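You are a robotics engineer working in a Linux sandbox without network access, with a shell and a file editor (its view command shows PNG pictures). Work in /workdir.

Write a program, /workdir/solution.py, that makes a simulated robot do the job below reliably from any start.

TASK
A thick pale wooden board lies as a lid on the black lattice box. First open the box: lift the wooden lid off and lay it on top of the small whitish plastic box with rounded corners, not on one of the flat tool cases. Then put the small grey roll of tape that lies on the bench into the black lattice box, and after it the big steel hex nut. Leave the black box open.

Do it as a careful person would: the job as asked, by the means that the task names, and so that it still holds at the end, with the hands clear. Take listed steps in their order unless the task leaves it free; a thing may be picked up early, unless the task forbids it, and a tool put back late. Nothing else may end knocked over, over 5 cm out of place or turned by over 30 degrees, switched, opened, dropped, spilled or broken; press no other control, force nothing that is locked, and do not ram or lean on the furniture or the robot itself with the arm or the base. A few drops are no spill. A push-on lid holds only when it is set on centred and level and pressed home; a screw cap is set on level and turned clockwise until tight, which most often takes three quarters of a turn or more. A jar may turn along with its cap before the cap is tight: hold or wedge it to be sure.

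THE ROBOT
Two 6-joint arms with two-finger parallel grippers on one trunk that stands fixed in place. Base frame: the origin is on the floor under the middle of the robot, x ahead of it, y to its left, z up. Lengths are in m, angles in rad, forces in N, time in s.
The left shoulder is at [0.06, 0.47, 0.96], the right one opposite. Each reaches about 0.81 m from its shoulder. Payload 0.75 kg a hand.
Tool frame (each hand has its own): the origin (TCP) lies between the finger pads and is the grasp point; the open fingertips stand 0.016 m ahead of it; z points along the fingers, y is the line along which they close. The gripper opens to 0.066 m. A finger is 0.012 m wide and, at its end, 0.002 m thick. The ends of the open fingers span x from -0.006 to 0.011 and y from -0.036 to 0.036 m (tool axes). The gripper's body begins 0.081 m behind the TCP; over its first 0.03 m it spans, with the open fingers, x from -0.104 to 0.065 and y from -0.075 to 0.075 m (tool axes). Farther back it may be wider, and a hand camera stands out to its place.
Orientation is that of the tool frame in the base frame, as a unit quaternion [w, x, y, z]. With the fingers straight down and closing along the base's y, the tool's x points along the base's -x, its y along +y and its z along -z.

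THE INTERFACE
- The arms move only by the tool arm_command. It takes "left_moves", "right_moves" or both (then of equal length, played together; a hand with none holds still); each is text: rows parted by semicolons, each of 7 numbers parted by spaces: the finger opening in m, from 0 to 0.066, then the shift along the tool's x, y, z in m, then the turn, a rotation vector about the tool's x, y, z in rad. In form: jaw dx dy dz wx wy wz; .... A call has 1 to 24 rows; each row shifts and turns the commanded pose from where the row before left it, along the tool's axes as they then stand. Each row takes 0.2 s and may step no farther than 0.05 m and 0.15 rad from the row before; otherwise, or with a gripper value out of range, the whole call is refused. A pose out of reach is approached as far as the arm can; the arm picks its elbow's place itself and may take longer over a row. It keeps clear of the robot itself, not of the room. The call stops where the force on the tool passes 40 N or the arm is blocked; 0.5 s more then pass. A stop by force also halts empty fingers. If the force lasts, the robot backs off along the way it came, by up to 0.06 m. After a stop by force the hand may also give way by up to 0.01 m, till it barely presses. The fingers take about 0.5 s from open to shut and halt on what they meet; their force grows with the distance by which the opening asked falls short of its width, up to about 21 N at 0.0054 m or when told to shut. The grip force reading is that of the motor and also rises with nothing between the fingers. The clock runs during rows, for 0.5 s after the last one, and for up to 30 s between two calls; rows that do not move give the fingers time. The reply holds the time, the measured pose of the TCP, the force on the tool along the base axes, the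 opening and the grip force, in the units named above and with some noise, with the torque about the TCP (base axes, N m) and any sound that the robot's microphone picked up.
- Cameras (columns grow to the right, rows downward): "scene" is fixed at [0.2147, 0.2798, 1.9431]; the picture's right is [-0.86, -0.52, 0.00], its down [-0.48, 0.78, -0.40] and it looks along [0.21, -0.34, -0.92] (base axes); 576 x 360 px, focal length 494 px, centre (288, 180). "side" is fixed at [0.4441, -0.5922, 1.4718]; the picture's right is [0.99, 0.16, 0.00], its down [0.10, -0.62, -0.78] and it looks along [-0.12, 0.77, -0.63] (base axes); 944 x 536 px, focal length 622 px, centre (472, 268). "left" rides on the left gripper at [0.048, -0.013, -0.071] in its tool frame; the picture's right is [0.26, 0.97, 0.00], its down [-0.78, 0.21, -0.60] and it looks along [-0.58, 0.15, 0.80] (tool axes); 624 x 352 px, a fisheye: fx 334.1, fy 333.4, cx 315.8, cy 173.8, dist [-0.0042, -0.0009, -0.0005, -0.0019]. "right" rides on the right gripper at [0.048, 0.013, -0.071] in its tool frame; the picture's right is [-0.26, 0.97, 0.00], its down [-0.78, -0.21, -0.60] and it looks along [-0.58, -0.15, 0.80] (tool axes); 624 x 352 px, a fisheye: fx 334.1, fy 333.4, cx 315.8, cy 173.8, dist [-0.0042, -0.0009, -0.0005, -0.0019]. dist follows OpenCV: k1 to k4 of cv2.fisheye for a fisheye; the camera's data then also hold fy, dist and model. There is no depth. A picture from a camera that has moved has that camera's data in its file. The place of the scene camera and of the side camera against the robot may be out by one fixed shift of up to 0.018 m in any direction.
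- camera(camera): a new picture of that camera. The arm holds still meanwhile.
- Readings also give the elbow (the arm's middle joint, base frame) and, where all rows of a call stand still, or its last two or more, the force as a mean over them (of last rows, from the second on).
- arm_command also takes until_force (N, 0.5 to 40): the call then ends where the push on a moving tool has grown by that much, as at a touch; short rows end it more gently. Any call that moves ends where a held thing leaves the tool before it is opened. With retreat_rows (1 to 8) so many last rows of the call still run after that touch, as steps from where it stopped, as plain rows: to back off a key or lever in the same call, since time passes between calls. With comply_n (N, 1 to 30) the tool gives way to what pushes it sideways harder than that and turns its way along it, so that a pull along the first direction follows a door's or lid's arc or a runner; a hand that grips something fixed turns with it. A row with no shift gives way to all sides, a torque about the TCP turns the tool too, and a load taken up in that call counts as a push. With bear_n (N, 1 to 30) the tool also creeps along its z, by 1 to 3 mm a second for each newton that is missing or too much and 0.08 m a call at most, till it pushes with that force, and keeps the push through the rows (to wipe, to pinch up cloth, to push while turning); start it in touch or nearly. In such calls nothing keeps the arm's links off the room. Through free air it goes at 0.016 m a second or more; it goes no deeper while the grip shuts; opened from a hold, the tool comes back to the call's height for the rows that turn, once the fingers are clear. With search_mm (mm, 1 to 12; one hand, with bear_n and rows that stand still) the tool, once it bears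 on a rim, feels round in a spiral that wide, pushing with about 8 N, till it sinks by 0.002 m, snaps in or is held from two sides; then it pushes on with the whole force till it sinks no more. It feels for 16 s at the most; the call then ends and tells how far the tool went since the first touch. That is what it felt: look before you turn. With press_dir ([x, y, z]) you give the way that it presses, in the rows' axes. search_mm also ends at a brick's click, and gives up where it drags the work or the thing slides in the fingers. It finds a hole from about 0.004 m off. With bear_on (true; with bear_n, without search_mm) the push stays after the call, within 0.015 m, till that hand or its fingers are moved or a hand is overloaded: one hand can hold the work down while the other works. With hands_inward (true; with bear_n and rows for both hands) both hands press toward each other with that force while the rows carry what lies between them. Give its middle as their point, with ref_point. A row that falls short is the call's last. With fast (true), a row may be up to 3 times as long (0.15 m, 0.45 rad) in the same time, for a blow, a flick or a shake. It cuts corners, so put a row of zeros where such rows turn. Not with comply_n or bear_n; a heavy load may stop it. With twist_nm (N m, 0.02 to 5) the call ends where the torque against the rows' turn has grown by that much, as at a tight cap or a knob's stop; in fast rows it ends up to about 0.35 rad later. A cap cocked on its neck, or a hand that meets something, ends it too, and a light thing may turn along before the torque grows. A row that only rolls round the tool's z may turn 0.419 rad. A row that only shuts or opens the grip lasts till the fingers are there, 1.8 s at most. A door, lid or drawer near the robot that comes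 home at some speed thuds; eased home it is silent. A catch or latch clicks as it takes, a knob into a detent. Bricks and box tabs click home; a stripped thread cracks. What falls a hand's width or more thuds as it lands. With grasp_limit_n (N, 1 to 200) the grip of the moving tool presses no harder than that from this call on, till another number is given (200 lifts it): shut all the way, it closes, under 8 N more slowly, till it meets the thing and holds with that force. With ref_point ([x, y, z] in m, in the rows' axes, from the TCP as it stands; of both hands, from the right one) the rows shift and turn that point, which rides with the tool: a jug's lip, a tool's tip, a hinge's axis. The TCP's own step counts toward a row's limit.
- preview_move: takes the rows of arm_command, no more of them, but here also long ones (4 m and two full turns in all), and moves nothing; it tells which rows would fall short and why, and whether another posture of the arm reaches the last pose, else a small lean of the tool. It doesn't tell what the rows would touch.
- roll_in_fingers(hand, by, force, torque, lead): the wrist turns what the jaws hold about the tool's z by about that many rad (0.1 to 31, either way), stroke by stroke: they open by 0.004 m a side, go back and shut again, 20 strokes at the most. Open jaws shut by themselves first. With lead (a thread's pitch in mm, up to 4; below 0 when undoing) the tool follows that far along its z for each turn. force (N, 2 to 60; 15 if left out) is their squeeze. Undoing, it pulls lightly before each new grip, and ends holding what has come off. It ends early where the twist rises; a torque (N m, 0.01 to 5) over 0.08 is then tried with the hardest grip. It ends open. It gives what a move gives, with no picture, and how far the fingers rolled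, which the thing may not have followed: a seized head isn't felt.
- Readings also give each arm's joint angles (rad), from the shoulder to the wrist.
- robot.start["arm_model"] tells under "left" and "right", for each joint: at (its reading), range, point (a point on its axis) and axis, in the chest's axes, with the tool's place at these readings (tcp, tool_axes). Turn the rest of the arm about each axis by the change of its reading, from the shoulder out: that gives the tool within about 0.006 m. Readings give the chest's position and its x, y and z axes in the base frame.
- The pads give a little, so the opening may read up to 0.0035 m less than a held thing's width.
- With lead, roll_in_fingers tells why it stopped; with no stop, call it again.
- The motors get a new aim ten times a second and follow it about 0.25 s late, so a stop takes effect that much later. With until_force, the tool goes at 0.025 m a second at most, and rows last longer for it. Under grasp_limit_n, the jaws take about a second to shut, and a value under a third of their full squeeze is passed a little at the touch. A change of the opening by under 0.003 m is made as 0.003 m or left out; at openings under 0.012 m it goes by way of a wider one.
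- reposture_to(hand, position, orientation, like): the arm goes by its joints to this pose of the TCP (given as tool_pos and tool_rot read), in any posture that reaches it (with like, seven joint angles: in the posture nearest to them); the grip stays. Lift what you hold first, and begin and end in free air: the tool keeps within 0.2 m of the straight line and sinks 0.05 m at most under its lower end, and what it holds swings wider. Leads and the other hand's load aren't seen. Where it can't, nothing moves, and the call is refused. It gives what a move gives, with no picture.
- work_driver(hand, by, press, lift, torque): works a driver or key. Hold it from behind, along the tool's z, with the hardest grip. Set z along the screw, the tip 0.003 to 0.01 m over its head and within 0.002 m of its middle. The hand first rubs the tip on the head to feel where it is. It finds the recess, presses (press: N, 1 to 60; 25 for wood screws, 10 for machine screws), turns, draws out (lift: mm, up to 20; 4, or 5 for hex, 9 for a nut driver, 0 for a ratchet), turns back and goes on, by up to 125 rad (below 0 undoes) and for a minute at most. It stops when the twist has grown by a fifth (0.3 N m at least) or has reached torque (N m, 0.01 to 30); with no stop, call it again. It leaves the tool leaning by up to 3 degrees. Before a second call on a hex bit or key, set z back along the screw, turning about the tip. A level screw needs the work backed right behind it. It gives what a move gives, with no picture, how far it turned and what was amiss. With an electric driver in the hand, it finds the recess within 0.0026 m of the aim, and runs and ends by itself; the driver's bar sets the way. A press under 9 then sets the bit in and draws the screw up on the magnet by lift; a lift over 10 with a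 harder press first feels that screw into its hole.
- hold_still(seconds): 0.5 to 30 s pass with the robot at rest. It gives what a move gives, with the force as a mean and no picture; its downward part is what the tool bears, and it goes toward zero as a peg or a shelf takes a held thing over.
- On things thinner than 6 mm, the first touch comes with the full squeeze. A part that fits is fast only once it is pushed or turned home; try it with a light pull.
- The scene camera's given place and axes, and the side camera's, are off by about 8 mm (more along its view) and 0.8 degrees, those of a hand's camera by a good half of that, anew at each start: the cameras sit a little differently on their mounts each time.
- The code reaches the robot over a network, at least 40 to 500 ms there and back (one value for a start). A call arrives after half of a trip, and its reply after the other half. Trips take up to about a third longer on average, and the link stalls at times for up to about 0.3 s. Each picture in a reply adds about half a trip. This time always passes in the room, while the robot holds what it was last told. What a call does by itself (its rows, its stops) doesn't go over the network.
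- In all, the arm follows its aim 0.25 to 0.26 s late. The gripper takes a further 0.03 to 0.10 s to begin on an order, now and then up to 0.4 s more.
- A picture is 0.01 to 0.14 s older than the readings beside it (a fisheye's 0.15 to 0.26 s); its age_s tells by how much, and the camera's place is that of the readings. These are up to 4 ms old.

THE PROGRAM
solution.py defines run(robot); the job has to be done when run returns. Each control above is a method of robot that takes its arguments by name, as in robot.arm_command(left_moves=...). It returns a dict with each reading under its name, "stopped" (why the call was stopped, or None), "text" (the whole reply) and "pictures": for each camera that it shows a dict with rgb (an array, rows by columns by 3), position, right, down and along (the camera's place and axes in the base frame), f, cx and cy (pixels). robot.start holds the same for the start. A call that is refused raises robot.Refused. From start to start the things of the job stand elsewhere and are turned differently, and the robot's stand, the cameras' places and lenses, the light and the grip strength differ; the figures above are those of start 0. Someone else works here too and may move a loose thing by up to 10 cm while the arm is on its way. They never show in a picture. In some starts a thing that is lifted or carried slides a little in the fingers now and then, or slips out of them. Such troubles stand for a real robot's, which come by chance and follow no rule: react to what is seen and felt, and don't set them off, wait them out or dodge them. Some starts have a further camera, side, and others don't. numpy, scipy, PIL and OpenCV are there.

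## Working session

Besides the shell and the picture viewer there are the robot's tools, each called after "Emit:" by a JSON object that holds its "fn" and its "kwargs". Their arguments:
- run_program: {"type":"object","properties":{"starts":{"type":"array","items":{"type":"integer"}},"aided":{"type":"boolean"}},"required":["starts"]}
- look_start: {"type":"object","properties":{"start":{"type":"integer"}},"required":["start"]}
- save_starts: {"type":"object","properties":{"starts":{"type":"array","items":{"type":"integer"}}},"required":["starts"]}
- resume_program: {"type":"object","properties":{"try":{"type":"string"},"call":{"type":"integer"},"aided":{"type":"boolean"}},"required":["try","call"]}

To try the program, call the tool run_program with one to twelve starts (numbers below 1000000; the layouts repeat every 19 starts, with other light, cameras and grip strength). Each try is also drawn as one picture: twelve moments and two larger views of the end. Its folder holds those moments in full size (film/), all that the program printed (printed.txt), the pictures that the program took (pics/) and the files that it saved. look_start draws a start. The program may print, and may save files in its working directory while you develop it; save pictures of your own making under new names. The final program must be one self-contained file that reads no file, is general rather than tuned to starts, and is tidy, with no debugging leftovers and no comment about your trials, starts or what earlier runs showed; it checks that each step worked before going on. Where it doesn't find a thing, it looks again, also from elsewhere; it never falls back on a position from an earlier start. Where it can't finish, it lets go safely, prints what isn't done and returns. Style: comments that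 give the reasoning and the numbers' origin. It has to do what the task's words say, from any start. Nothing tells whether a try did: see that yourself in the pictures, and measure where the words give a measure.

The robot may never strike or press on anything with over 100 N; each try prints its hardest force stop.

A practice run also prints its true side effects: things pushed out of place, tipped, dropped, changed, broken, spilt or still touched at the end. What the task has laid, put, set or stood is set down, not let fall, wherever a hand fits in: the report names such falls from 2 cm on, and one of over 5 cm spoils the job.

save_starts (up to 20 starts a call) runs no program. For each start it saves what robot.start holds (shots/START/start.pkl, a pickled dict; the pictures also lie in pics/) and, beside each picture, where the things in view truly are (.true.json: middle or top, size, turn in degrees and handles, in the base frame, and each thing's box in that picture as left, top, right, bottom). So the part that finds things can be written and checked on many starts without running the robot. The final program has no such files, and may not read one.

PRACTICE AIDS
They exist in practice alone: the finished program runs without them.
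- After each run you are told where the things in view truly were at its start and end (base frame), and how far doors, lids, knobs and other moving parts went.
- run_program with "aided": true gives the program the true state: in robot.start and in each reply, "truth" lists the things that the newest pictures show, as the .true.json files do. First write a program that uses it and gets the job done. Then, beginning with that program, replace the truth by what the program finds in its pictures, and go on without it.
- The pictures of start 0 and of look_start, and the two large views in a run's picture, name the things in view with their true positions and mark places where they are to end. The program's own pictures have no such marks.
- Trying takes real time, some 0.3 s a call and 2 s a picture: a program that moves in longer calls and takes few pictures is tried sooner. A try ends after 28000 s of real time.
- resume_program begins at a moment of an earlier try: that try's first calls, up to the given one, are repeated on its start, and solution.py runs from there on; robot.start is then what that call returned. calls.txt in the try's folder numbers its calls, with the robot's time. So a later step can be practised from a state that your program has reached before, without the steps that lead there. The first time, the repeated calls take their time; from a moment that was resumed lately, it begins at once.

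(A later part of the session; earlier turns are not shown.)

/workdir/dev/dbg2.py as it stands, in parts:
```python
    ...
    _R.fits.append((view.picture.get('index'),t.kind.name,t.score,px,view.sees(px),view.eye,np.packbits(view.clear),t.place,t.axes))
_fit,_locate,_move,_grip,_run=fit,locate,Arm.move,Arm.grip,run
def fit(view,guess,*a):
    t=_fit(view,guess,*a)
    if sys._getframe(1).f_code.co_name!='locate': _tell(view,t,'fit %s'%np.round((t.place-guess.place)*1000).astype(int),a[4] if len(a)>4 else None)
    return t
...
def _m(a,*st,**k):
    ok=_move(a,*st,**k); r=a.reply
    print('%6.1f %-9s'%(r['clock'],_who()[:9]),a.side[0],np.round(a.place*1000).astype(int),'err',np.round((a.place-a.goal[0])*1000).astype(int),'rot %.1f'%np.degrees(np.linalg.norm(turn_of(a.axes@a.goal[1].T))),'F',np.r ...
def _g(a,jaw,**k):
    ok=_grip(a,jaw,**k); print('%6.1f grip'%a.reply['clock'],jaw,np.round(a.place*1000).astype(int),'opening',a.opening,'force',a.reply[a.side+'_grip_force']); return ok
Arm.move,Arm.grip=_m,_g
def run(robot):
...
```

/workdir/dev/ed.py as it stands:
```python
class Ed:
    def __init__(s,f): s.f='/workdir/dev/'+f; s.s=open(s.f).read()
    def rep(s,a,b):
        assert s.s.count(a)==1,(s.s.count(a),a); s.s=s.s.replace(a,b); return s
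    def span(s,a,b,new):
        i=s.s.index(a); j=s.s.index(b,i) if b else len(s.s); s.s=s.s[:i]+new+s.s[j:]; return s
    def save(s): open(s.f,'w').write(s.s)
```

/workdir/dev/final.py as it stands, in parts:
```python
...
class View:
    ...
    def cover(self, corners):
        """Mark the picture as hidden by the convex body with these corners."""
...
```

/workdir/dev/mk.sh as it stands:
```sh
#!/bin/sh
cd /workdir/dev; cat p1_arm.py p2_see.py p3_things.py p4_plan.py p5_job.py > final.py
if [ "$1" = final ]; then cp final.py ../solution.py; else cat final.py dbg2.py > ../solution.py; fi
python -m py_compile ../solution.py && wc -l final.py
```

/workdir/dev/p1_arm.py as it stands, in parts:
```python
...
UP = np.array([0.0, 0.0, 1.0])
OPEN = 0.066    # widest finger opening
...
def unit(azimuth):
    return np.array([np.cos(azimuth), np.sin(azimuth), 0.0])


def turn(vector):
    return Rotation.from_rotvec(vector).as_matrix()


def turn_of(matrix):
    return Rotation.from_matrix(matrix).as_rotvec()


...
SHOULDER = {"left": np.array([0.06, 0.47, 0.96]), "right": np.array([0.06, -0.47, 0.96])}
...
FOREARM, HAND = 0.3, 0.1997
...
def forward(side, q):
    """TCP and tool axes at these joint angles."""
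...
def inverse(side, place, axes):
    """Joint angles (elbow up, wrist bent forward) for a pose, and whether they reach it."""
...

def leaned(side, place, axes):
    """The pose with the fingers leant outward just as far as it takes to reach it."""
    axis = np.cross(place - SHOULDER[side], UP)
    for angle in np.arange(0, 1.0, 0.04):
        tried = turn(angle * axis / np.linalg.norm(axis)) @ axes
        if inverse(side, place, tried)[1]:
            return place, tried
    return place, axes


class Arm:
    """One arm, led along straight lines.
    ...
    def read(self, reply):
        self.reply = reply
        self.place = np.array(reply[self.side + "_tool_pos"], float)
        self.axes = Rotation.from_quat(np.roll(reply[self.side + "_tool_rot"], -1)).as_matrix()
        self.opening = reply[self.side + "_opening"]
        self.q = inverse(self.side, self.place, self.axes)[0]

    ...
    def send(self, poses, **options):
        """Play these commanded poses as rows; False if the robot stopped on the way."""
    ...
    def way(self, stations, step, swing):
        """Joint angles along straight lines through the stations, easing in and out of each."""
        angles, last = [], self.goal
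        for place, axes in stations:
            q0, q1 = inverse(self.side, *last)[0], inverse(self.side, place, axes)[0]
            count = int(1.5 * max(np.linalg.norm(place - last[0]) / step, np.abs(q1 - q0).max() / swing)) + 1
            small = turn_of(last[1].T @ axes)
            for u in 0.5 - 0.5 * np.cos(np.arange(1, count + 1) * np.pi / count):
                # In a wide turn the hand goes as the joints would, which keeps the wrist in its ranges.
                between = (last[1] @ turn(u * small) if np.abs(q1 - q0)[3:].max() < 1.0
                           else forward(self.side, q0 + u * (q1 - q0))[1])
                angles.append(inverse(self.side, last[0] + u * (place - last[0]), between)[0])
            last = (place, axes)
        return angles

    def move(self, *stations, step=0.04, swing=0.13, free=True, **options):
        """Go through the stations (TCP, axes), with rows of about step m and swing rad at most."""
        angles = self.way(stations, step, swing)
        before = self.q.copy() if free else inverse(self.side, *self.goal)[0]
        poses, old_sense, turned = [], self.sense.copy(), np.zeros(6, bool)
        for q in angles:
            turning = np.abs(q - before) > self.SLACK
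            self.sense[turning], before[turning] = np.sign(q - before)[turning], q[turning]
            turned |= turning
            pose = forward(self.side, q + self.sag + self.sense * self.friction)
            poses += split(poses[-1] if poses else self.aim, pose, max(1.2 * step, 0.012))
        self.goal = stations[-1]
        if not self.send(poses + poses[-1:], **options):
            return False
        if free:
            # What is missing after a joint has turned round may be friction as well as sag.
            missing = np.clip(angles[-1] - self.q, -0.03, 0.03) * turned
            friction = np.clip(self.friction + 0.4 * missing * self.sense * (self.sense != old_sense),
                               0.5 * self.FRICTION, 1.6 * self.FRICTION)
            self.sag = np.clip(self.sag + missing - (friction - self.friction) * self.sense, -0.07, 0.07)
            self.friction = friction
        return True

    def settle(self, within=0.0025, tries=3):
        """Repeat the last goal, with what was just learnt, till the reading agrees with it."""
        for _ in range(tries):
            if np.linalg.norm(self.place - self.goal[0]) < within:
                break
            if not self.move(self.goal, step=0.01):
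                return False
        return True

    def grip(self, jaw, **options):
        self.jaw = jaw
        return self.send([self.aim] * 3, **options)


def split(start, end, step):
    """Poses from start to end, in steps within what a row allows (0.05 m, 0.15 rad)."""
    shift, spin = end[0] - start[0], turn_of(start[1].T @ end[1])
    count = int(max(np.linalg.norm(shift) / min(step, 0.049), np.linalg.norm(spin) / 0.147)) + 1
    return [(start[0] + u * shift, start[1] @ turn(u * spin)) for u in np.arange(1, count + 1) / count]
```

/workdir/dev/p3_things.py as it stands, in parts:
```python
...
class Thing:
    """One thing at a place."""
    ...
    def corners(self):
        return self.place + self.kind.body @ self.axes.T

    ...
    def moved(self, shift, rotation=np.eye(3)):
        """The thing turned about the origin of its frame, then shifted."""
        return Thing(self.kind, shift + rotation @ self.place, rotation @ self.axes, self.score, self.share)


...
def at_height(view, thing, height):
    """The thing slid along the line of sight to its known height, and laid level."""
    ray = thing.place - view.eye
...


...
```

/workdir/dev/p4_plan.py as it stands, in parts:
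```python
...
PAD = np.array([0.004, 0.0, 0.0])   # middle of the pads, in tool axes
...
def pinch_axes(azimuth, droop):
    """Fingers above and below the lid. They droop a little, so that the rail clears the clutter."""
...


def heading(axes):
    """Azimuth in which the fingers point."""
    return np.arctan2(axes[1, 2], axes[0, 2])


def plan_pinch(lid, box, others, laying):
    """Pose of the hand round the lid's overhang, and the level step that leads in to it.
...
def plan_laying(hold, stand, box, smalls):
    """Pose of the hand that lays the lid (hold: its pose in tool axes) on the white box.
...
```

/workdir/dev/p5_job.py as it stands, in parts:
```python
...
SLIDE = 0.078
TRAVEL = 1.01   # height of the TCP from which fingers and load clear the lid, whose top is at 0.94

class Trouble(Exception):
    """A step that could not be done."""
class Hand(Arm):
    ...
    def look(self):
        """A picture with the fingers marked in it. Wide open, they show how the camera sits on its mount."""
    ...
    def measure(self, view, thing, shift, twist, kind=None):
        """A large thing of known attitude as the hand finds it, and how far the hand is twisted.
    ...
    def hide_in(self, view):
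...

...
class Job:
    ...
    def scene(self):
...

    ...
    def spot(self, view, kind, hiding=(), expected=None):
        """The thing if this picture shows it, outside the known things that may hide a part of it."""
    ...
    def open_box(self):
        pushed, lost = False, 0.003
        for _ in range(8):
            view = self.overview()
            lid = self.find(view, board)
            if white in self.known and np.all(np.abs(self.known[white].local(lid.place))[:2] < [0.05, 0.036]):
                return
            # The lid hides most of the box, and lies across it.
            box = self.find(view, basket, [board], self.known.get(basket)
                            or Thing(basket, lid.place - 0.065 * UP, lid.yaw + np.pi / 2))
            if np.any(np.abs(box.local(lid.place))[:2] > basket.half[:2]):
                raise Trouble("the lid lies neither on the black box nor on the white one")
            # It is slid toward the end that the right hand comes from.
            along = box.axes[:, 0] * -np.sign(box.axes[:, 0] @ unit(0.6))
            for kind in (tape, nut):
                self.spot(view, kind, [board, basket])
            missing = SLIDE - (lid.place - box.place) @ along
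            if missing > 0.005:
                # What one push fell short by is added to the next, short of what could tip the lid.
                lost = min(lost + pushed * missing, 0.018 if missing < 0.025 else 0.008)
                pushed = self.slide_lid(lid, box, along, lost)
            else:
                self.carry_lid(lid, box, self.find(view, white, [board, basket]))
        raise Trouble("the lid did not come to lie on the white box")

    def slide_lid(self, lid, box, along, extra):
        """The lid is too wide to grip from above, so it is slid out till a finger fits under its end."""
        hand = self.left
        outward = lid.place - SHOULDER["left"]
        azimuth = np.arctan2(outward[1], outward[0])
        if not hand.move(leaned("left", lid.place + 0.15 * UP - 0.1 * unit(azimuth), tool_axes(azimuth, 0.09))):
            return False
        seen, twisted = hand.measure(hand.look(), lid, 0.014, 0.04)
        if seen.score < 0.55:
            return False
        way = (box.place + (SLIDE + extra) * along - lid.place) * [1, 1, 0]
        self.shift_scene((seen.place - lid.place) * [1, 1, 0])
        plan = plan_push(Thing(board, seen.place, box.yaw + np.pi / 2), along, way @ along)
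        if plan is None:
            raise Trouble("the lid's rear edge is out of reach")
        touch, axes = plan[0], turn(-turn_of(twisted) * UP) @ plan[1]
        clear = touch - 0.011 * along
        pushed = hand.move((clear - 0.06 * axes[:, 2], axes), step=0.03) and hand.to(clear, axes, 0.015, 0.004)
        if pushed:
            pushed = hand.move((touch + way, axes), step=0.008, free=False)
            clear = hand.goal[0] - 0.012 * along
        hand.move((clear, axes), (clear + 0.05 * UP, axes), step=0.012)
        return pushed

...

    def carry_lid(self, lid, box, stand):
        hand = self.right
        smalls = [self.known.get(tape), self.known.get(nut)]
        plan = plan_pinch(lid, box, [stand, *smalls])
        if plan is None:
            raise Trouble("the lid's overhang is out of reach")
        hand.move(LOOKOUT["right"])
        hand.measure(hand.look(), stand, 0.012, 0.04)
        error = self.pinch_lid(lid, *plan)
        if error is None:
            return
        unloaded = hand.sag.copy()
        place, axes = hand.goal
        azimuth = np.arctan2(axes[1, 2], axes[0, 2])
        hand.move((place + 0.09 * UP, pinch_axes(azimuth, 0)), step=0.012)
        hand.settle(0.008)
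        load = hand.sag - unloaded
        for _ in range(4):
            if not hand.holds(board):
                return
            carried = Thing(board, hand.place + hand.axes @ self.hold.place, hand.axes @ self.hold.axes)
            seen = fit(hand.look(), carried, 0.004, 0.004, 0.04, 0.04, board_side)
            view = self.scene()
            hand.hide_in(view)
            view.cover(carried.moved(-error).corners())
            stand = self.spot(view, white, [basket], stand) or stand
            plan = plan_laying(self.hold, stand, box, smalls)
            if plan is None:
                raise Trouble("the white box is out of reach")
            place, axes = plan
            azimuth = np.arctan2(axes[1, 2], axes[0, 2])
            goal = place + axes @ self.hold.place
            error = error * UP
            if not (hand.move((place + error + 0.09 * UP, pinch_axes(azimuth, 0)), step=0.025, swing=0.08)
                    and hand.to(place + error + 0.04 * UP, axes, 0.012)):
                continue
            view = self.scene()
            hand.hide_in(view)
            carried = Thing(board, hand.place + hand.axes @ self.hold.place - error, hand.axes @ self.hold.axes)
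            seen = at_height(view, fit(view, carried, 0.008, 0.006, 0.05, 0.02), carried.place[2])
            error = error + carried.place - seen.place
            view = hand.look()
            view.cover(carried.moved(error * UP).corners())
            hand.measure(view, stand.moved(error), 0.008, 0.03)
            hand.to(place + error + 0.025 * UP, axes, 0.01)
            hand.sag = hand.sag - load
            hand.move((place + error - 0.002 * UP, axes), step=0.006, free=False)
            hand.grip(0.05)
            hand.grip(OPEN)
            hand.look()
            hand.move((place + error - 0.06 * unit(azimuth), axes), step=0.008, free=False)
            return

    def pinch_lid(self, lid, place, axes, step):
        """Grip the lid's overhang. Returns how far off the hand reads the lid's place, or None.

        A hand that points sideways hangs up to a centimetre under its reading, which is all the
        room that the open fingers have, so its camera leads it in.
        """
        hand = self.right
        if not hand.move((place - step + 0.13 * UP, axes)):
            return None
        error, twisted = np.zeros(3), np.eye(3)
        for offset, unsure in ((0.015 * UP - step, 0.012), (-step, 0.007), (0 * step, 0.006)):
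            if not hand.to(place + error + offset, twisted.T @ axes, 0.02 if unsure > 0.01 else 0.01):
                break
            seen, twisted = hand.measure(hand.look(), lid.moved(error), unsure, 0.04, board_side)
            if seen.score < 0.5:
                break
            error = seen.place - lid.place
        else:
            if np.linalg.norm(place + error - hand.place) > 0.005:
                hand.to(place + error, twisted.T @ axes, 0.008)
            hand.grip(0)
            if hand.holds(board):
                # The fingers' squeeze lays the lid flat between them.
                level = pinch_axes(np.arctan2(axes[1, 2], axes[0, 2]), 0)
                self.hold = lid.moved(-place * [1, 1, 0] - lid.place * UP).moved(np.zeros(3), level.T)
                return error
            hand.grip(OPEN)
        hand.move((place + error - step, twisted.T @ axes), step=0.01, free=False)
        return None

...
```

```bash
cd /workdir/dev; python - <<'E'
from ed import Ed
e=Ed('p1_arm.py')
e.rep('''    def move(self, *stations, step=0.04, swing=0.13, free=True, **options):
        """Go through the stations (TCP, axes), with rows of about step m and swing rad at most."""
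        angles = self.way(stations, step, swing)
        before''','''    def move(self, *stations, step=0.04, swing=0.13, free=True):
        """Go through the stations (TCP, axes), with rows of about step m and swing rad at most."""
        angles = self.way(stations, step, swing)
        return self.follow(angles, stations[-1], step, free)

    def follow(self, angles, goal, step, free):
        before''')
e.rep('''        self.goal = stations[-1]
        if not self.send(poses + poses[-1:], **options):''','''        self.goal = goal
        if not self.send(poses + poses[-1:]):''')
e.rep("for u in 0.5 - 0.5 * np.cos(np.arange(1, count + 1) * np.pi / count):","for u in eased(count):")
e.rep('''    def settle(self''','''    def bend(self, change, axes, swing=0.04, free=True):
        """Turn waist, shoulder and elbow by so much from where they are; the hand takes these axes."""
        start, spin, first = self.q.copy(), turn_of(self.axes.T @ axes), self.axes
        self.goal = (self.place, self.axes)
        # A joint that stands still is left in the middle of its friction, where it reads as no force.
        self.sense[1:3] = 0
        poses = [posed(self.side, start[:3] + u * np.asarray(change), first @ turn(u * spin))
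                 for u in eased(int(1.5 * max(np.abs(change).max(), 0.7 * np.linalg.norm(spin)) / swing) + 2)]
        return self.follow([inverse(self.side, *pose)[0] for pose in poses], poses[-1], 0.04, free)

    def reach_out(self, place, axes):
        """Take a heavy load to a pose farther out, or to a point under it; False if it is not got there.

        Out there the shoulder can hold the load and lower it, but not raise it. And when shoulder
        and elbow turn together, their friction reads as a force that stops the arm. So the elbow
        lifts the load outward, the shoulder lets it down again, and so on by turns.
        """
        goal = inverse(self.side, place, axes)[0]
        for _ in range(10):
            share = 1 / np.ceil(abs(goal[2] - self.q[2]) / 0.22 + 1e-6)
            if abs(goal[2] - self.q[2]) > 0.006:
                self.bend([0, 0, share * (goal[2] - self.q[2])], self.goal[1])
            radius = np.linalg.norm((self.place - HAND * self.axes[:, 2] - SHOULDER[self.side])[:2])
            self.bend([share * (goal[0] - self.q[0]), max(self.place[2] - place[2], 0) / radius, 0],
                      self.axes @ turn(share * turn_of(self.axes.T @ axes)))
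            if np.linalg.norm((self.place - place)[:2]) < 0.004 and self.place[2] < place[2] + 0.006:
                return True
        return False

    def settle(self''')
e.rep('''def leaned(side''','''def posed(side, q, axes):
    """The pose with waist, shoulder and elbow at these angles and the hand in these axes."""
    place, own = forward(side, np.r_[q, 0, 0, 0])
    return place + HAND * (axes[:, 2] - own[:, 2]), axes


def leaned(side''')
e.rep('''def split(start''','''def eased(count):
    return 0.5 - 0.5 * np.cos(np.arange(1, count + 1) * np.pi / count)


def split(start''')
e.save()
e=Ed('p5_job.py')
e.rep('''            # It is slid toward the end that the right hand comes from.
            along = box.axes[:, 0] * -np.sign(box.axes[:, 0] @ unit(0.6))''','''            # It is slid toward the left shoulder.
            along = box.axes[:, 0] * np.sign(box.axes[:, 0] @ (SHOULDER["left"] - box.place))''')
s=open('p5_job.py').read()
e.save()
s=open('p5_job.py').read()
a=s.index('    def carry_lid'); b=s.index('    def pinch_lid')
new='''    def carry_lid(self, lid, box, stand):
        hand = self.left
        smalls = [self.known.get(tape), self.known.get(nut)]
        laying = plan_laying(CORNER_HOLD, stand, box, smalls)
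        plan = laying and plan_pinch(lid, box, [stand, *smalls], heading(laying[1]))
        if plan is None:
            raise Trouble("the lid's overhang or the white box is out of reach")
        hold = self.pinch_lid(lid, *plan)
        if hold is None:
            return
        unloaded = hand.sag.copy()
        place, axes = hand.goal
        hand.move((place + 0.07 * UP + 0.008 * unit(hand.q[0]), pinch_axes(heading(axes), 0.04)), step=0.012)
        hand.settle(0.008, 1)
        load = hand.sag - unloaded
        carried = hold.moved(hand.place, hand.axes)
        seen = fit(hand.look(), carried, 0.004, 0.004, 0.04, 0.04, board_side)
        view = self.scene()
        hand.hide_in(view)
        fit(view, carried, 0.008, 0.006, 0.05, 0.02)
        view.cover(carried.corners())
        stand = self.spot(view, white, [basket], stand) or stand
        place, axes = plan_laying(hold, stand, box, smalls)
        level = pinch_axes(heading(axes), 0.04)
        outward = unit(inverse("left", place, axes)[0][0])
        hand.reach_out(place + 0.075 * UP - 0.06 * outward, level)
        error = np.zeros(3)
        for offset in (0.06 * UP - 0.015 * outward, 0.04 * UP):
            hand.reach_out(place + error + offset, level)
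            view = self.scene()
            hand.hide_in(view)
            carried = hold.moved(hand.place, hand.axes)
            seen = at_height(view, fit(view, carried.moved(-error), 0.008, 0.006, 0.05, 0.02), carried.place[2])
            error = carried.place - seen.place
            view = hand.look()
            fit(view, carried, 0.004, 0.004, 0.04, 0.04, board_side)
            view.cover(carried.corners())
            hand.measure(view, stand.moved(error), 0.008, 0.03)
        hand.sag = hand.sag - load
        radius = np.linalg.norm((place - HAND * axes[:, 2] - SHOULDER["left"])[:2])
        hand.bend([0, (hand.place[2] - place[2] - 0.13 * axes[2, 2] * 0 + HAND * (level[2, 2] - axes[2, 2]) * -1) / radius, 0], axes, 0.015, False)
        hand.look()
        hand.grip(0.05)
        hand.grip(OPEN)
        hand.look()
        hand.move((hand.goal[0] - 0.07 * axes[:, 2], axes), step=0.008, free=False)

'''
s=s[:a]+new+s[b:]
s=s.replace('''        hand = self.right
        if not hand.move((place - step + 0.13''','''        hand = self.left
        if not hand.move((place - step + 0.13''')
s=s.replace('''                level = pinch_axes(np.arctan2(axes[1, 2], axes[0, 2]), 0)
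                self.hold = lid.moved(-place * [1, 1, 0] - lid.place * UP).moved(np.zeros(3), level.T)
                return error''','''                return lid.moved(-place * [1, 1, 0] - lid.place * UP).moved(np.zeros(3), pinch_axes(heading(axes), 0).T)''')
s=s.replace("Returns how far off the hand reads the lid's place, or None.","Returns the lid's pose in tool axes, or None.")
s=s.replace('''TRAVEL = 1.01''','''CORNER_HOLD = Thing(board, PAD + [0, 0, 0.058], pinch_axes(np.pi / 4, 0).T)     # the lid as it is mostly gripped
TRAVEL = 1.01''')
open('p5_job.py','w').write(s)
e=Ed('dbg2.py')
e.rep("_fit,_locate,_move,_grip,_run=fit,locate,Arm.move,Arm.grip,run","_fit,_locate,_move,_grip,_run=fit,locate,Arm.follow,Arm.grip,run")
e.rep("Arm.move,Arm.grip=_m,_g","Arm.follow,Arm.grip=_m,_g")
e.rep("'jaw',a.opening); return ok","'jaw',a.opening,'q2 %.2f'%a.q[2]); return ok")
e.save()
E
./mk.sh
```

```text
1123 final.py
```

Emit:
{"fn": "run_program", "kwargs": {"starts": [7], "aided": true}}

```text
start 7: the program ran to its end; ended at 306 s after 103 calls; force stops 0; side effects: none; picture: runs/023_start7/film.png
truly, at the start (base frame, m): shelf board middle [0.52, 0.18, 0.92], turned 90.0 degrees; screw assortment box middle [0.506, -0.143, 0.855], turned -96.0 degrees; tape roll middle [0.39, 0.05, 0.827], turned 0.0 degrees; plastic basket middle [0.52, 0.18, 0.855], turned 0.0 degrees; hex nut middle [0.366, 0.124, 0.816], turned -173.0 degrees; bundled rag middle [0.359, -0.03, 0.827], turned 0.0 degrees; screwdriver middle [0.334, -0.161, 0.821], turned 80.0 degrees; pump guide sheet middle [0.351, 0.264, 0.81], its own corners [[0.296, 0.17, 0.81], [0.416, 0.177, 0.81], [0.405, 0.357, 0.81], [0.285, 0.35, 0.811]], 100% lying open; hex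 bolt middle [0.348, 0.392, 0.817], turned 30.0 degrees; cardboard box middle [0.435, -0.4, 0.91], turned 2.0 degrees; work glove middle [0.549, 0.328, 0.824], turned 92.0 degrees; work glove middle [0.427, 0.533, 0.852], turned 100.0 degrees
truly, at the end (base frame, m): shelf board middle [0.437, 0.178, 0.92], turned 94.0 degrees; screw assortment box middle [0.506, -0.143, 0.855], turned -96.0 degrees; tape roll middle [0.39, 0.05, 0.827], turned 0.0 degrees; plastic basket middle [0.518, 0.18, 0.855], turned 0.0 degrees; hex nut middle [0.366, 0.124, 0.816], turned -173.0 degrees; work glove middle [0.427, 0.533, 0.852], turned 100.0 degrees; cardboard box middle [0.435, -0.4, 0.91], turned 2.0 degrees; work glove middle [0.408, 0.528, 0.824], turned 70.0 degrees; hex bolt middle [0.348, 0.392, 0.817], turned 30.0 degrees; shopping bag middle [0.51, -0.655, 0.974]; bundled rain hat middle [0.502, 0.762, 0.856], turned 20.0 degrees; pump guide sheet middle [0.351, 0.264, 0.81], its own corners [[0.296, 0.17, 0.81], [0.416, 0.177, 0.81], [0.405, 0.357, 0.81], [0.285, 0.35, 0.811]], 100% lying open
.71
 246.4 pinch_lid l [323 246 934] err [-1  0 -1] rot 0.9 F [ 1 -1  9] jaw 0.066 q2 2.84
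  [81] left pinch_lid
      fit [-5 -1 -6] board [432 176 914] yaw 93 tilt 2 score 0.35 share 0.55 true err [-5 -2 -6] yaw -1
 248.2 pinch_lid l [326 245 921] err [ 2 -2  1] rot 0.6 F [-4  4 10] jaw 0.066 q2 2.82
 251.4 open_box  l [ 325  247 1101] err [1 0 1] rot 0.7 F [  1  -1 -10] jaw 0.066 q2 2.60
 261.9 open_box  l [ 238  562 1135] err [-2  2 -5] rot 2.3 F [-6 -5 -8] jaw 0.066 q2 1.77
  [86] scene open_box
      locate(next 0.55) board [438 176 922] yaw 93 tilt 0 score 0.76 share 1.00 true err [ 1 -2  2] yaw -1
      locate(next 0.52) black box [515 181 841] yaw 180 tilt 0 score 0.61 share 0.64 true err [ -3   1 -14] yaw -0
      locate(next 0.36) tape [393  50 842] yaw -0 tilt 0 score 0.72 share 1.00 true err [ 3  0 15] yaw 0
      locate(next 0.31) nut [ 346 -100  821] yaw 5 tilt 0 score 0.42 share 1.00 true err [ -20 -224    5] yaw 28
      locate(next 0.46) white box [ 502 -137  855] yaw 83 tilt 0 score 0.63 share 0.89 true err [-4  6  0] yaw -1
 276.4 pinch_lid l [ 316  235 1056] err [ -8 -11   6] rot 2.5 F [ -2  -4 -12] jaw 0.066 q2 2.70
 279.2 pinch_lid l [322 244 936] err [-2 -3  1] rot 0.9 F [ 4 -3  9] jaw 0.066 q2 2.84
 280.2 pinch_lid l [322 245 935] err [-2 -2  0] rot 0.5 F [ 3 -4  9] jaw 0.066 q2 2.84
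  [91] left pinch_lid
      fit [-29  -9 -10] board [408 168 910] yaw 89 tilt 3 score 0.60 share 0.57 true err [-29 -10 -10] yaw -5
 282.4 pinch_lid l [301 244 914] err [0 1 0] rot 0.4 F [ 6 -4 10] jaw 0.066 q2 2.88
  [93] left pinch_lid
      fit [-7  2 -1] board [407 175 914] yaw 88 tilt 2 score 0.59 share 0.56 true err [-30  -3  -6] yaw -6
 285.7 pinch_lid l [373 226 910] err [11 14 -1] rot 5.0 F [-6  5  6] jaw 0.066 q2 2.66
 286.7 pinch_lid l [372 225 911] err [10 13  0] rot 4.6 F [-2  4 10] jaw 0.066 q2 2.66
 287.8 pinch_lid l [372 224 912] err [10 12  1] rot 4.5 F [  2   1 -13] jaw 0.066 q2 2.66
 288.8 pinch_lid l [372 224 912] err [10 12  1] rot 4.6 F [  1   2 -12] jaw 0.066 q2 2.66
  [98] left pinch_lid
      fit [ 5 -1  2] board [417 183 913] yaw 96 tilt 6 score 0.48 share 0.61 true err [-20   5  -7] yaw 2
 292.5 pinch_lid l [298 250 912] err [ 0 -4  1] rot 1.3 F [ 6 -5  9] jaw 0.066 q2 2.86
Not done: the lid did not come to lie on the white box
 296.0           l [ 299  253 1102] err [ 0 -1  2] rot 1.3 F [ -2  -2 -11] jaw 0.066 q2 2.68
 306.0           l [ 238  563 1134] err [-2  3 -6] rot 2.1 F [ -7  -5 -11] jaw 0.066 q2 1.77
  [103] scene
```

```bash
cd /workdir; sed -n '22,$p' runs/023_start7/printed.txt | cut -c1-170
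```

```text
      locate(next 0.32) nut [ 346 -100  820] yaw 6 tilt 0 score 0.42 share 1.00 true err [ -20 -224    4] yaw 29
      locate(next 0.46) white box [ 502 -137  855] yaw 84 tilt 0 score 0.63 share 0.89 true err [-4  6  0] yaw -0
  50.6 pinch_lid l [ 317  239 1050] err [-7 -7  0] rot 1.9 F [ -2  -3 -11] jaw 0.066 q2 2.72
  53.3 pinch_lid l [325 244 938] err [ 1 -2  3] rot 0.4 F [-1 -2  9] jaw 0.066 q2 2.83
  54.3 pinch_lid l [325 246 936] err [ 1 -1  1] rot 0.3 F [ 4 -3  5] jaw 0.066 q2 2.83
  [18] left pinch_lid
      fit [-29  -8 -10] board [408 169 910] yaw 89 tilt 2 score 0.60 share 0.58 true err [-29  -9 -10] yaw -5
  56.5 pinch_lid l [300 242 915] err [-1 -1  1] rot 0.3 F [ 5 -4  9] jaw 0.066 q2 2.88
  [20] left pinch_lid
      fit [-8 -8 -2] board [406 164 913] yaw 89 tilt 1 score 0.62 share 0.58 true err [-31 -14  -7] yaw -5
  60.0 pinch_lid l [362 202 912] err [1 2 0] rot 0.9 F [-8  6  5] jaw 0.066 q2 2.64
  [22] left pinch_lid
      fit [ 0 -1  1] board [410 171 914] yaw 88 tilt 1 score 0.46 share 0.55 true err [-27  -7  -6] yaw -6
  63.6 pinch_lid l [297 240 912] err [ 0 -1  0] rot 0.2 F [  7  -5 -12] jaw 0.066 q2 2.88
  67.2 open_box  l [ 297  243 1100] err [ 0  2 -1] rot 0.8 F [-1 -4 -9] jaw 0.066 q2 2.64
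  77.9 open_box  l [ 239  569 1135] err [-1  9 -5] rot 2.4 F [-6 -4 -7] jaw 0.066 q2 1.77
  [27] scene open_box
      locate(next 0.55) board [437 176 921] yaw 93 tilt 0 score 0.76 share 1.00 true err [ 0 -2  1] yaw -1
      locate(next 0.53) black box [516 182 838] yaw 180 tilt 0 score 0.61 share 0.64 true err [ -2   2 -17] yaw -0
      locate(next 0.35) tape [391  51 834] yaw 0 tilt 0 score 0.70 share 1.00 true err [1 1 7] yaw 0
      locate(next 0.31) nut [343 -99 814] yaw 52 tilt 0 score 0.42 share 1.00 true err [ -23 -223   -2] yaw 15
      locate(next 0.47) white box [ 502 -137  855] yaw 84 tilt 0 score 0.63 share 0.89 true err [-4  6  0] yaw -0
  92.2 pinch_lid l [ 318  238 1057] err [-6 -9  7] rot 2.2 F [ -2  -2 -10] jaw 0.066 q2 2.70
  95.1 pinch_lid l [323 246 933] err [-1  0 -2] rot 0.5 F [ 0 -3  8] jaw 0.066 q2 2.84
  [31] left pinch_lid
      fit [-6 -7 -7] board [432 169 913] yaw 93 tilt 3 score 0.36 share 0.57 true err [-5 -9 -7] yaw -1
  96.8 pinch_lid l [325 246 920] err [1 0 0] rot 0.3 F [-5  5 10] jaw 0.066 q2 2.83
 100.1 open_box  l [ 323  244 1098] err [-1 -2 -2] rot 0.2 F [ 0 -2 -9] jaw 0.066 q2 2.59
 110.6 open_box  l [ 240  560 1137] err [ 0  0 -3] rot 2.1 F [-6 -5 -9] jaw 0.066 q2 1.76
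  [36] scene open_box
      locate(next 0.55) board [437 176 921] yaw 93 tilt 0 score 0.76 share 1.00 true err [ 0 -2  1] yaw -1
      locate(next 0.52) black box [515 182 837] yaw 180 tilt 1 score 0.61 share 0.64 true err [ -3   2 -18] yaw -0
      locate(next 0.36) tape [391  51 834] yaw 0 tilt 0 score 0.70 share 1.00 true err [1 1 7] yaw 0
      locate(next 0.31) nut [ 346 -100  820] yaw 5 tilt 0 score 0.42 share 1.00 true err [ -20 -224    4] yaw 28
      locate(next 0.46) white box [ 502 -138  855] yaw 83 tilt 0 score 0.62 share 0.88 true err [-4  5  0] yaw -1
 124.7 pinch_lid l [ 319  240 1055] err [-5 -7  5] rot 2.2 F [ -4  -2 -11] jaw 0.066 q2 2.71
 127.4 pinch_lid l [324 246 935] err [ 0 -1  0] rot 0.4 F [2 0 8] jaw 0.066 q2 2.83
  [40] left pinch_lid
      fit [-30  -8  -8] board [407 169 912] yaw 89 tilt 1 score 0.60 share 0.59 true err [-30  -9  -8] yaw -5
 129.5 pinch_lid l [298 243 915] err [ 0 -1  2] rot 0.6 F [ 4 -5  9] jaw 0.066 q2 2.89
  [42] left pinch_lid
      fit [-7  0 -1] board [405 173 913] yaw 90 tilt 1 score 0.59 share 0.54 true err [-32  -5  -7] yaw -4
 132.9 pinch_lid l [364 212 908] err [ 5  4 -4] rot 2.1 F [-4  8  1] jaw 0.066 q2 2.65
 134.0 pinch_lid l [363 212 910] err [ 4  4 -2] rot 1.5 F [  5  -8 -11] jaw 0.066 q2 2.65
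 135.0 pinch_lid l [361 211 914] err [2 3 2] rot 1.1 F [  6  -6 -11] jaw 0.066 q2 2.66
 136.0 pinch_lid l [362 210 911] err [ 2  2 -1] rot 1.1 F [-5  7  8] jaw 0.066 q2 2.65
  [47] left pinch_lid
      fit [ 0 -3  1] board [410 176 914] yaw 88 tilt 1 score 0.45 share 0.57 true err [-27  -2  -6] yaw -6
 139.6 pinch_lid l [298 246 919] err [ 2 -3  7] rot 1.3 F [ 6 -3 -2] jaw 0.066 q2 2.90
 143.2 open_box  l [ 293  250 1099] err [-3  1 -1] rot 0.6 F [-3 -5 -8] jaw 0.066 q2 2.66
 153.7 open_box  l [ 241  562 1138] err [ 1  1 -2] rot 2.1 F [-6 -4 -9] jaw 0.066 q2 1.76
  [52] scene open_box
      locate(next 0.55) board [438 176 922] yaw 93 tilt 0 score 0.76 share 1.00 true err [ 1 -2  2] yaw -1
      locate(next 0.52) black box [515 182 838] yaw -180 tilt 0 score 0.62 share 0.65 true err [ -3   2 -17] yaw 0
      locate(next 0.36) tape [391  51 834] yaw 0 tilt 0 score 0.70 share 1.00 true err [1 1 7] yaw 0
      locate(next 0.31) nut [343 -99 814] yaw 52 tilt 0 score 0.42 share 1.00 true err [ -23 -223   -2] yaw 15
      locate(next 0.46) white box [ 502 -137  855] yaw 84 tilt 0 score 0.63 share 0.89 true err [-4  6  0] yaw -0
 167.9 pinch_lid l [ 317  238 1054] err [-7 -9  4] rot 2.1 F [ -3  -3 -12] jaw 0.066 q2 2.71
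 170.7 pinch_lid l [323 245 934] err [-1 -2 -1] rot 0.3 F [ 2 -5  9] jaw 0.066 q2 2.83
  [56] left pinch_lid
      fit [-27   2  -7] board [410 179 913] yaw 94 tilt 5 score 0.45 share 0.58 true err [-27   1  -7] yaw -0
 172.4 pinch_lid l [325 243 922] err [ 1 -3  2] rot 0.6 F [-2  7 10] jaw 0.066 q2 2.82
 175.5 open_box  l [ 324  247 1101] err [-1  0  1] rot 0.5 F [  0  -2 -10] jaw 0.066 q2 2.59
 185.6 open_box  l [ 238  564 1139] err [-2  4 -1] rot 1.6 F [-7 -5 -9] jaw 0.066 q2 1.76
  [61] scene open_box
      locate(next 0.55) board [437 176 921] yaw 93 tilt 0 score 0.76 share 1.00 true err [ 0 -2  1] yaw -1
      locate(next 0.52) black box [515 181 840] yaw -180 tilt 1 score 0.60 share 0.64 true err [ -3   1 -15] yaw 0
      locate(next 0.36) tape [391  51 834] yaw -0 tilt 0 score 0.70 share 1.00 true err [1 1 7] yaw 0
      locate(next 0.32) nut [ 346 -100  821] yaw 5 tilt 0 score 0.42 share 1.00 true err [ -20 -224    5] yaw 28
      locate(next 0.46) white box [ 502 -137  855] yaw 83 tilt 0 score 0.62 share 0.88 true err [-4  6  0] yaw -1
 200.1 pinch_lid l [ 317  238 1052] err [-7 -8  2] rot 2.0 F [ -1  -3 -10] jaw 0.066 q2 2.71
 202.7 pinch_lid l [323 248 935] err [-1  1  0] rot 0.5 F [ 4 -3  9] jaw 0.066 q2 2.84
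  [65] left pinch_lid
      fit [-30  -6 -11] board [408 170 909] yaw 91 tilt 2 score 0.51 share 0.57 true err [-29  -8 -11] yaw -3
 205.1 pinch_lid l [299 240 914] err [ 1 -2  0] rot 0.2 F [ 5 -3  9] jaw 0.066 q2 2.87
  [67] left pinch_lid
      fit [-6 -3 -1] board [405 170 913] yaw 89 tilt 1 score 0.61 share 0.55 true err [-32  -8  -7] yaw -5
 208.4 pinch_lid l [364 213 911] err [ 4  7 -1] rot 2.2 F [-9  6  6] jaw 0.066 q2 2.65
 209.4 pinch_lid l [364 211 911] err [ 4  6 -1] rot 2.3 F [-4  7  7] jaw 0.066 q2 2.65
 210.5 pinch_lid l [365 211 912] err [ 5  6 -1] rot 2.0 F [-9  5  2] jaw 0.066 q2 2.65
 211.5 pinch_lid l [364 210 912] err [4 5 0] rot 2.2 F [-3  4  6] jaw 0.066 q2 2.65
  [72] left pinch_lid
      fit [0 1 2] board [410 178 914] yaw 87 tilt 2 score 0.42 share 0.57 true err [-27   0  -6] yaw -7
 215.1 pinch_lid l [298 247 914] err [2 0 2] rot 0.6 F [  6  -1 -17] jaw 0.066 q2 2.90
 218.7 open_box  l [ 296  248 1100] err [0 1 0] rot 0.6 F [ -2  -6 -10] jaw 0.066 q2 2.65
 229.4 open_box  l [ 241  563 1139] err [ 1  3 -1] rot 2.0 F [ -7  -5 -10] jaw 0.066 q2 1.76
  [77] scene open_box
      locate(next 0.55) board [437 176 921] yaw 93 tilt 0 score 0.76 share 1.00 true err [ 0 -2  1] yaw -1
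      locate(next 0.52) black box [515 180 844] yaw -180 tilt 0 score 0.60 share 0.65 true err [ -3   0 -11] yaw 0
      locate(next 0.35) tape [391  51 834] yaw 0 tilt 0 score 0.70 share 1.00 true err [1 1 7] yaw 0
      locate(next 0.32) nut [ 346 -100  820] yaw 6 tilt 0 score 0.42 share 1.00 true err [ -20 -224    4] yaw 29
      locate(next 0.46) white box [ 502 -137  855] yaw 84 tilt 0 score 0.63 share 0.89 true err [-4  6  0] yaw -0
 243.8 pinch_lid l [ 316  238 1051] err [-8 -8  1] rot 2.1 F [ -1  -4 -11] jaw 0.066 q2 2.71
 246.4 pinch_lid l [323 246 934] err [-1  0 -1] rot 0.9 F [ 1 -1  9] jaw 0.066 q2 2.84
  [81] left pinch_lid
      fit [-5 -1 -6] board [432 176 914] yaw 93 tilt 2 score 0.35 share 0.55 true err [-5 -2 -6] yaw -1
 248.2 pinch_lid l [326 245 921] err [ 2 -2  1] rot 0.6 F [-4  4 10] jaw 0.066 q2 2.82
 251.4 open_box  l [ 325  247 1101] err [1 0 1] rot 0.7 F [  1  -1 -10] jaw 0.066 q2 2.60
 261.9 open_box  l [ 238  562 1135] err [-2  2 -5] rot 2.3 F [-6 -5 -8] jaw 0.066 q2 1.77
  [86] scene open_box
      locate(next 0.55) board [438 176 922] yaw 93 tilt 0 score 0.76 share 1.00 true err [ 1 -2  2] yaw -1
      locate(next 0.52) black box [515 181 841] yaw 180 tilt 0 score 0.61 share 0.64 true err [ -3   1 -14] yaw -0
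      locate(next 0.36) tape [393  50 842] yaw -0 tilt 0 score 0.72 share 1.00 true err [ 3  0 15] yaw 0
      locate(next 0.31) nut [ 346 -100  821] yaw 5 tilt 0 score 0.42 share 1.00 true err [ -20 -224    5] yaw 28
      locate(next 0.46) white box [ 502 -137  855] yaw 83 tilt 0 score 0.63 share 0.89 true err [-4  6  0] yaw -1
 276.4 pinch_lid l [ 316  235 1056] err [ -8 -11   6] rot 2.5 F [ -2  -4 -12] jaw 0.066 q2 2.70
 279.2 pinch_lid l [322 244 936] err [-2 -3  1] rot 0.9 F [ 4 -3  9] jaw 0.066 q2 2.84
 280.2 pinch_lid l [322 245 935] err [-2 -2  0] rot 0.5 F [ 3 -4  9] jaw 0.066 q2 2.84
  [91] left pinch_lid
      fit [-29  -9 -10] board [408 168 910] yaw 89 tilt 3 score 0.60 share 0.57 true err [-29 -10 -10] yaw -5
 282.4 pinch_lid l [301 244 914] err [0 1 0] rot 0.4 F [ 6 -4 10] jaw 0.066 q2 2.88
  [93] left pinch_lid
      fit [-7  2 -1] board [407 175 914] yaw 88 tilt 2 score 0.59 share 0.56 true err [-30  -3  -6] yaw -6
 285.7 pinch_lid l [373 226 910] err [11 14 -1] rot 5.0 F [-6  5  6] jaw 0.066 q2 2.66
 286.7 pinch_lid l [372 225 911] err [10 13  0] rot 4.6 F [-2  4 10] jaw 0.066 q2 2.66
 287.8 pinch_lid l [372 224 912] err [10 12  1] rot 4.5 F [  2   1 -13] jaw 0.066 q2 2.66
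 288.8 pinch_lid l [372 224 912] err [10 12  1] rot 4.6 F [  1   2 -12] jaw 0.066 q2 2.66
  [98] left pinch_lid
      fit [ 5 -1  2] board [417 183 913] yaw 96 tilt 6 score 0.48 share 0.61 true err [-20   5  -7] yaw 2
 292.5 pinch_lid l [298 250 912] err [ 0 -4  1] rot 1.3 F [ 6 -5  9] jaw 0.066 q2 2.86
Not done: the lid did not come to lie on the white box
 296.0           l [ 299  253 1102] err [ 0 -1  2] rot 1.3 F [ -2  -2 -11] jaw 0.066 q2 2.68
 306.0           l [ 238  563 1134] err [-2  3 -6] rot 2.1 F [ -7  -5 -11] jaw 0.066 q2 1.77
  [103] scene 
```

```bash
cd /workdir/dev; cat ov.py; python ov.py 023 18 20 22 31
```

```text
# overlays: python ov.py run [indices or camera/tag filters]
import pickle,sys,cv2,numpy as np,glob
L,F=pickle.load(open(glob.glob('/workdir/runs/%s*/log.pkl'%sys.argv[1])[0],'rb')); ims=[]; sel=sys.argv[2:]
for i,(n,kw,r) in enumerate(L):
    if n!='camera' or (sel and not(str(i) in sel or kw['camera'] in sel or kw['tag'] in sel or kw['camera']+':'+kw['tag'] in sel)): continue
    im=r['pictures'][kw['camera']]['rgb'][...,::-1].copy(); txt='%d %s'%(i,kw['tag'])
    for f in F:
        if f[0]!=i: continue
        txt+=' %.2f'%f[2]
        for p,s in zip(f[3],f[4]): cv2.circle(im,tuple(np.clip(np.round(p*16),-1e6,1e6).astype(int)),10,(0,255,0) if s else (255,0,255),-1,cv2.LINE_AA,4)
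    cv2.putText(im,txt,(4,16),0,.5,(0,0,0),3); cv2.putText(im,txt,(4,16),0,.5,(0,255,255),1); ims.append(cv2.copyMakeBorder(im,0,360-im.shape[0],0,624-im.shape[1],0))
c=min(3,len(ims)); ims+=[ims[0]*0]*(-len(ims)%c)
cv2.imwrite('/workdir/dev/m1.png',np.vstack([np.hstack(ims[k:k+c]) for k in range(0,len(ims),c)]))
```

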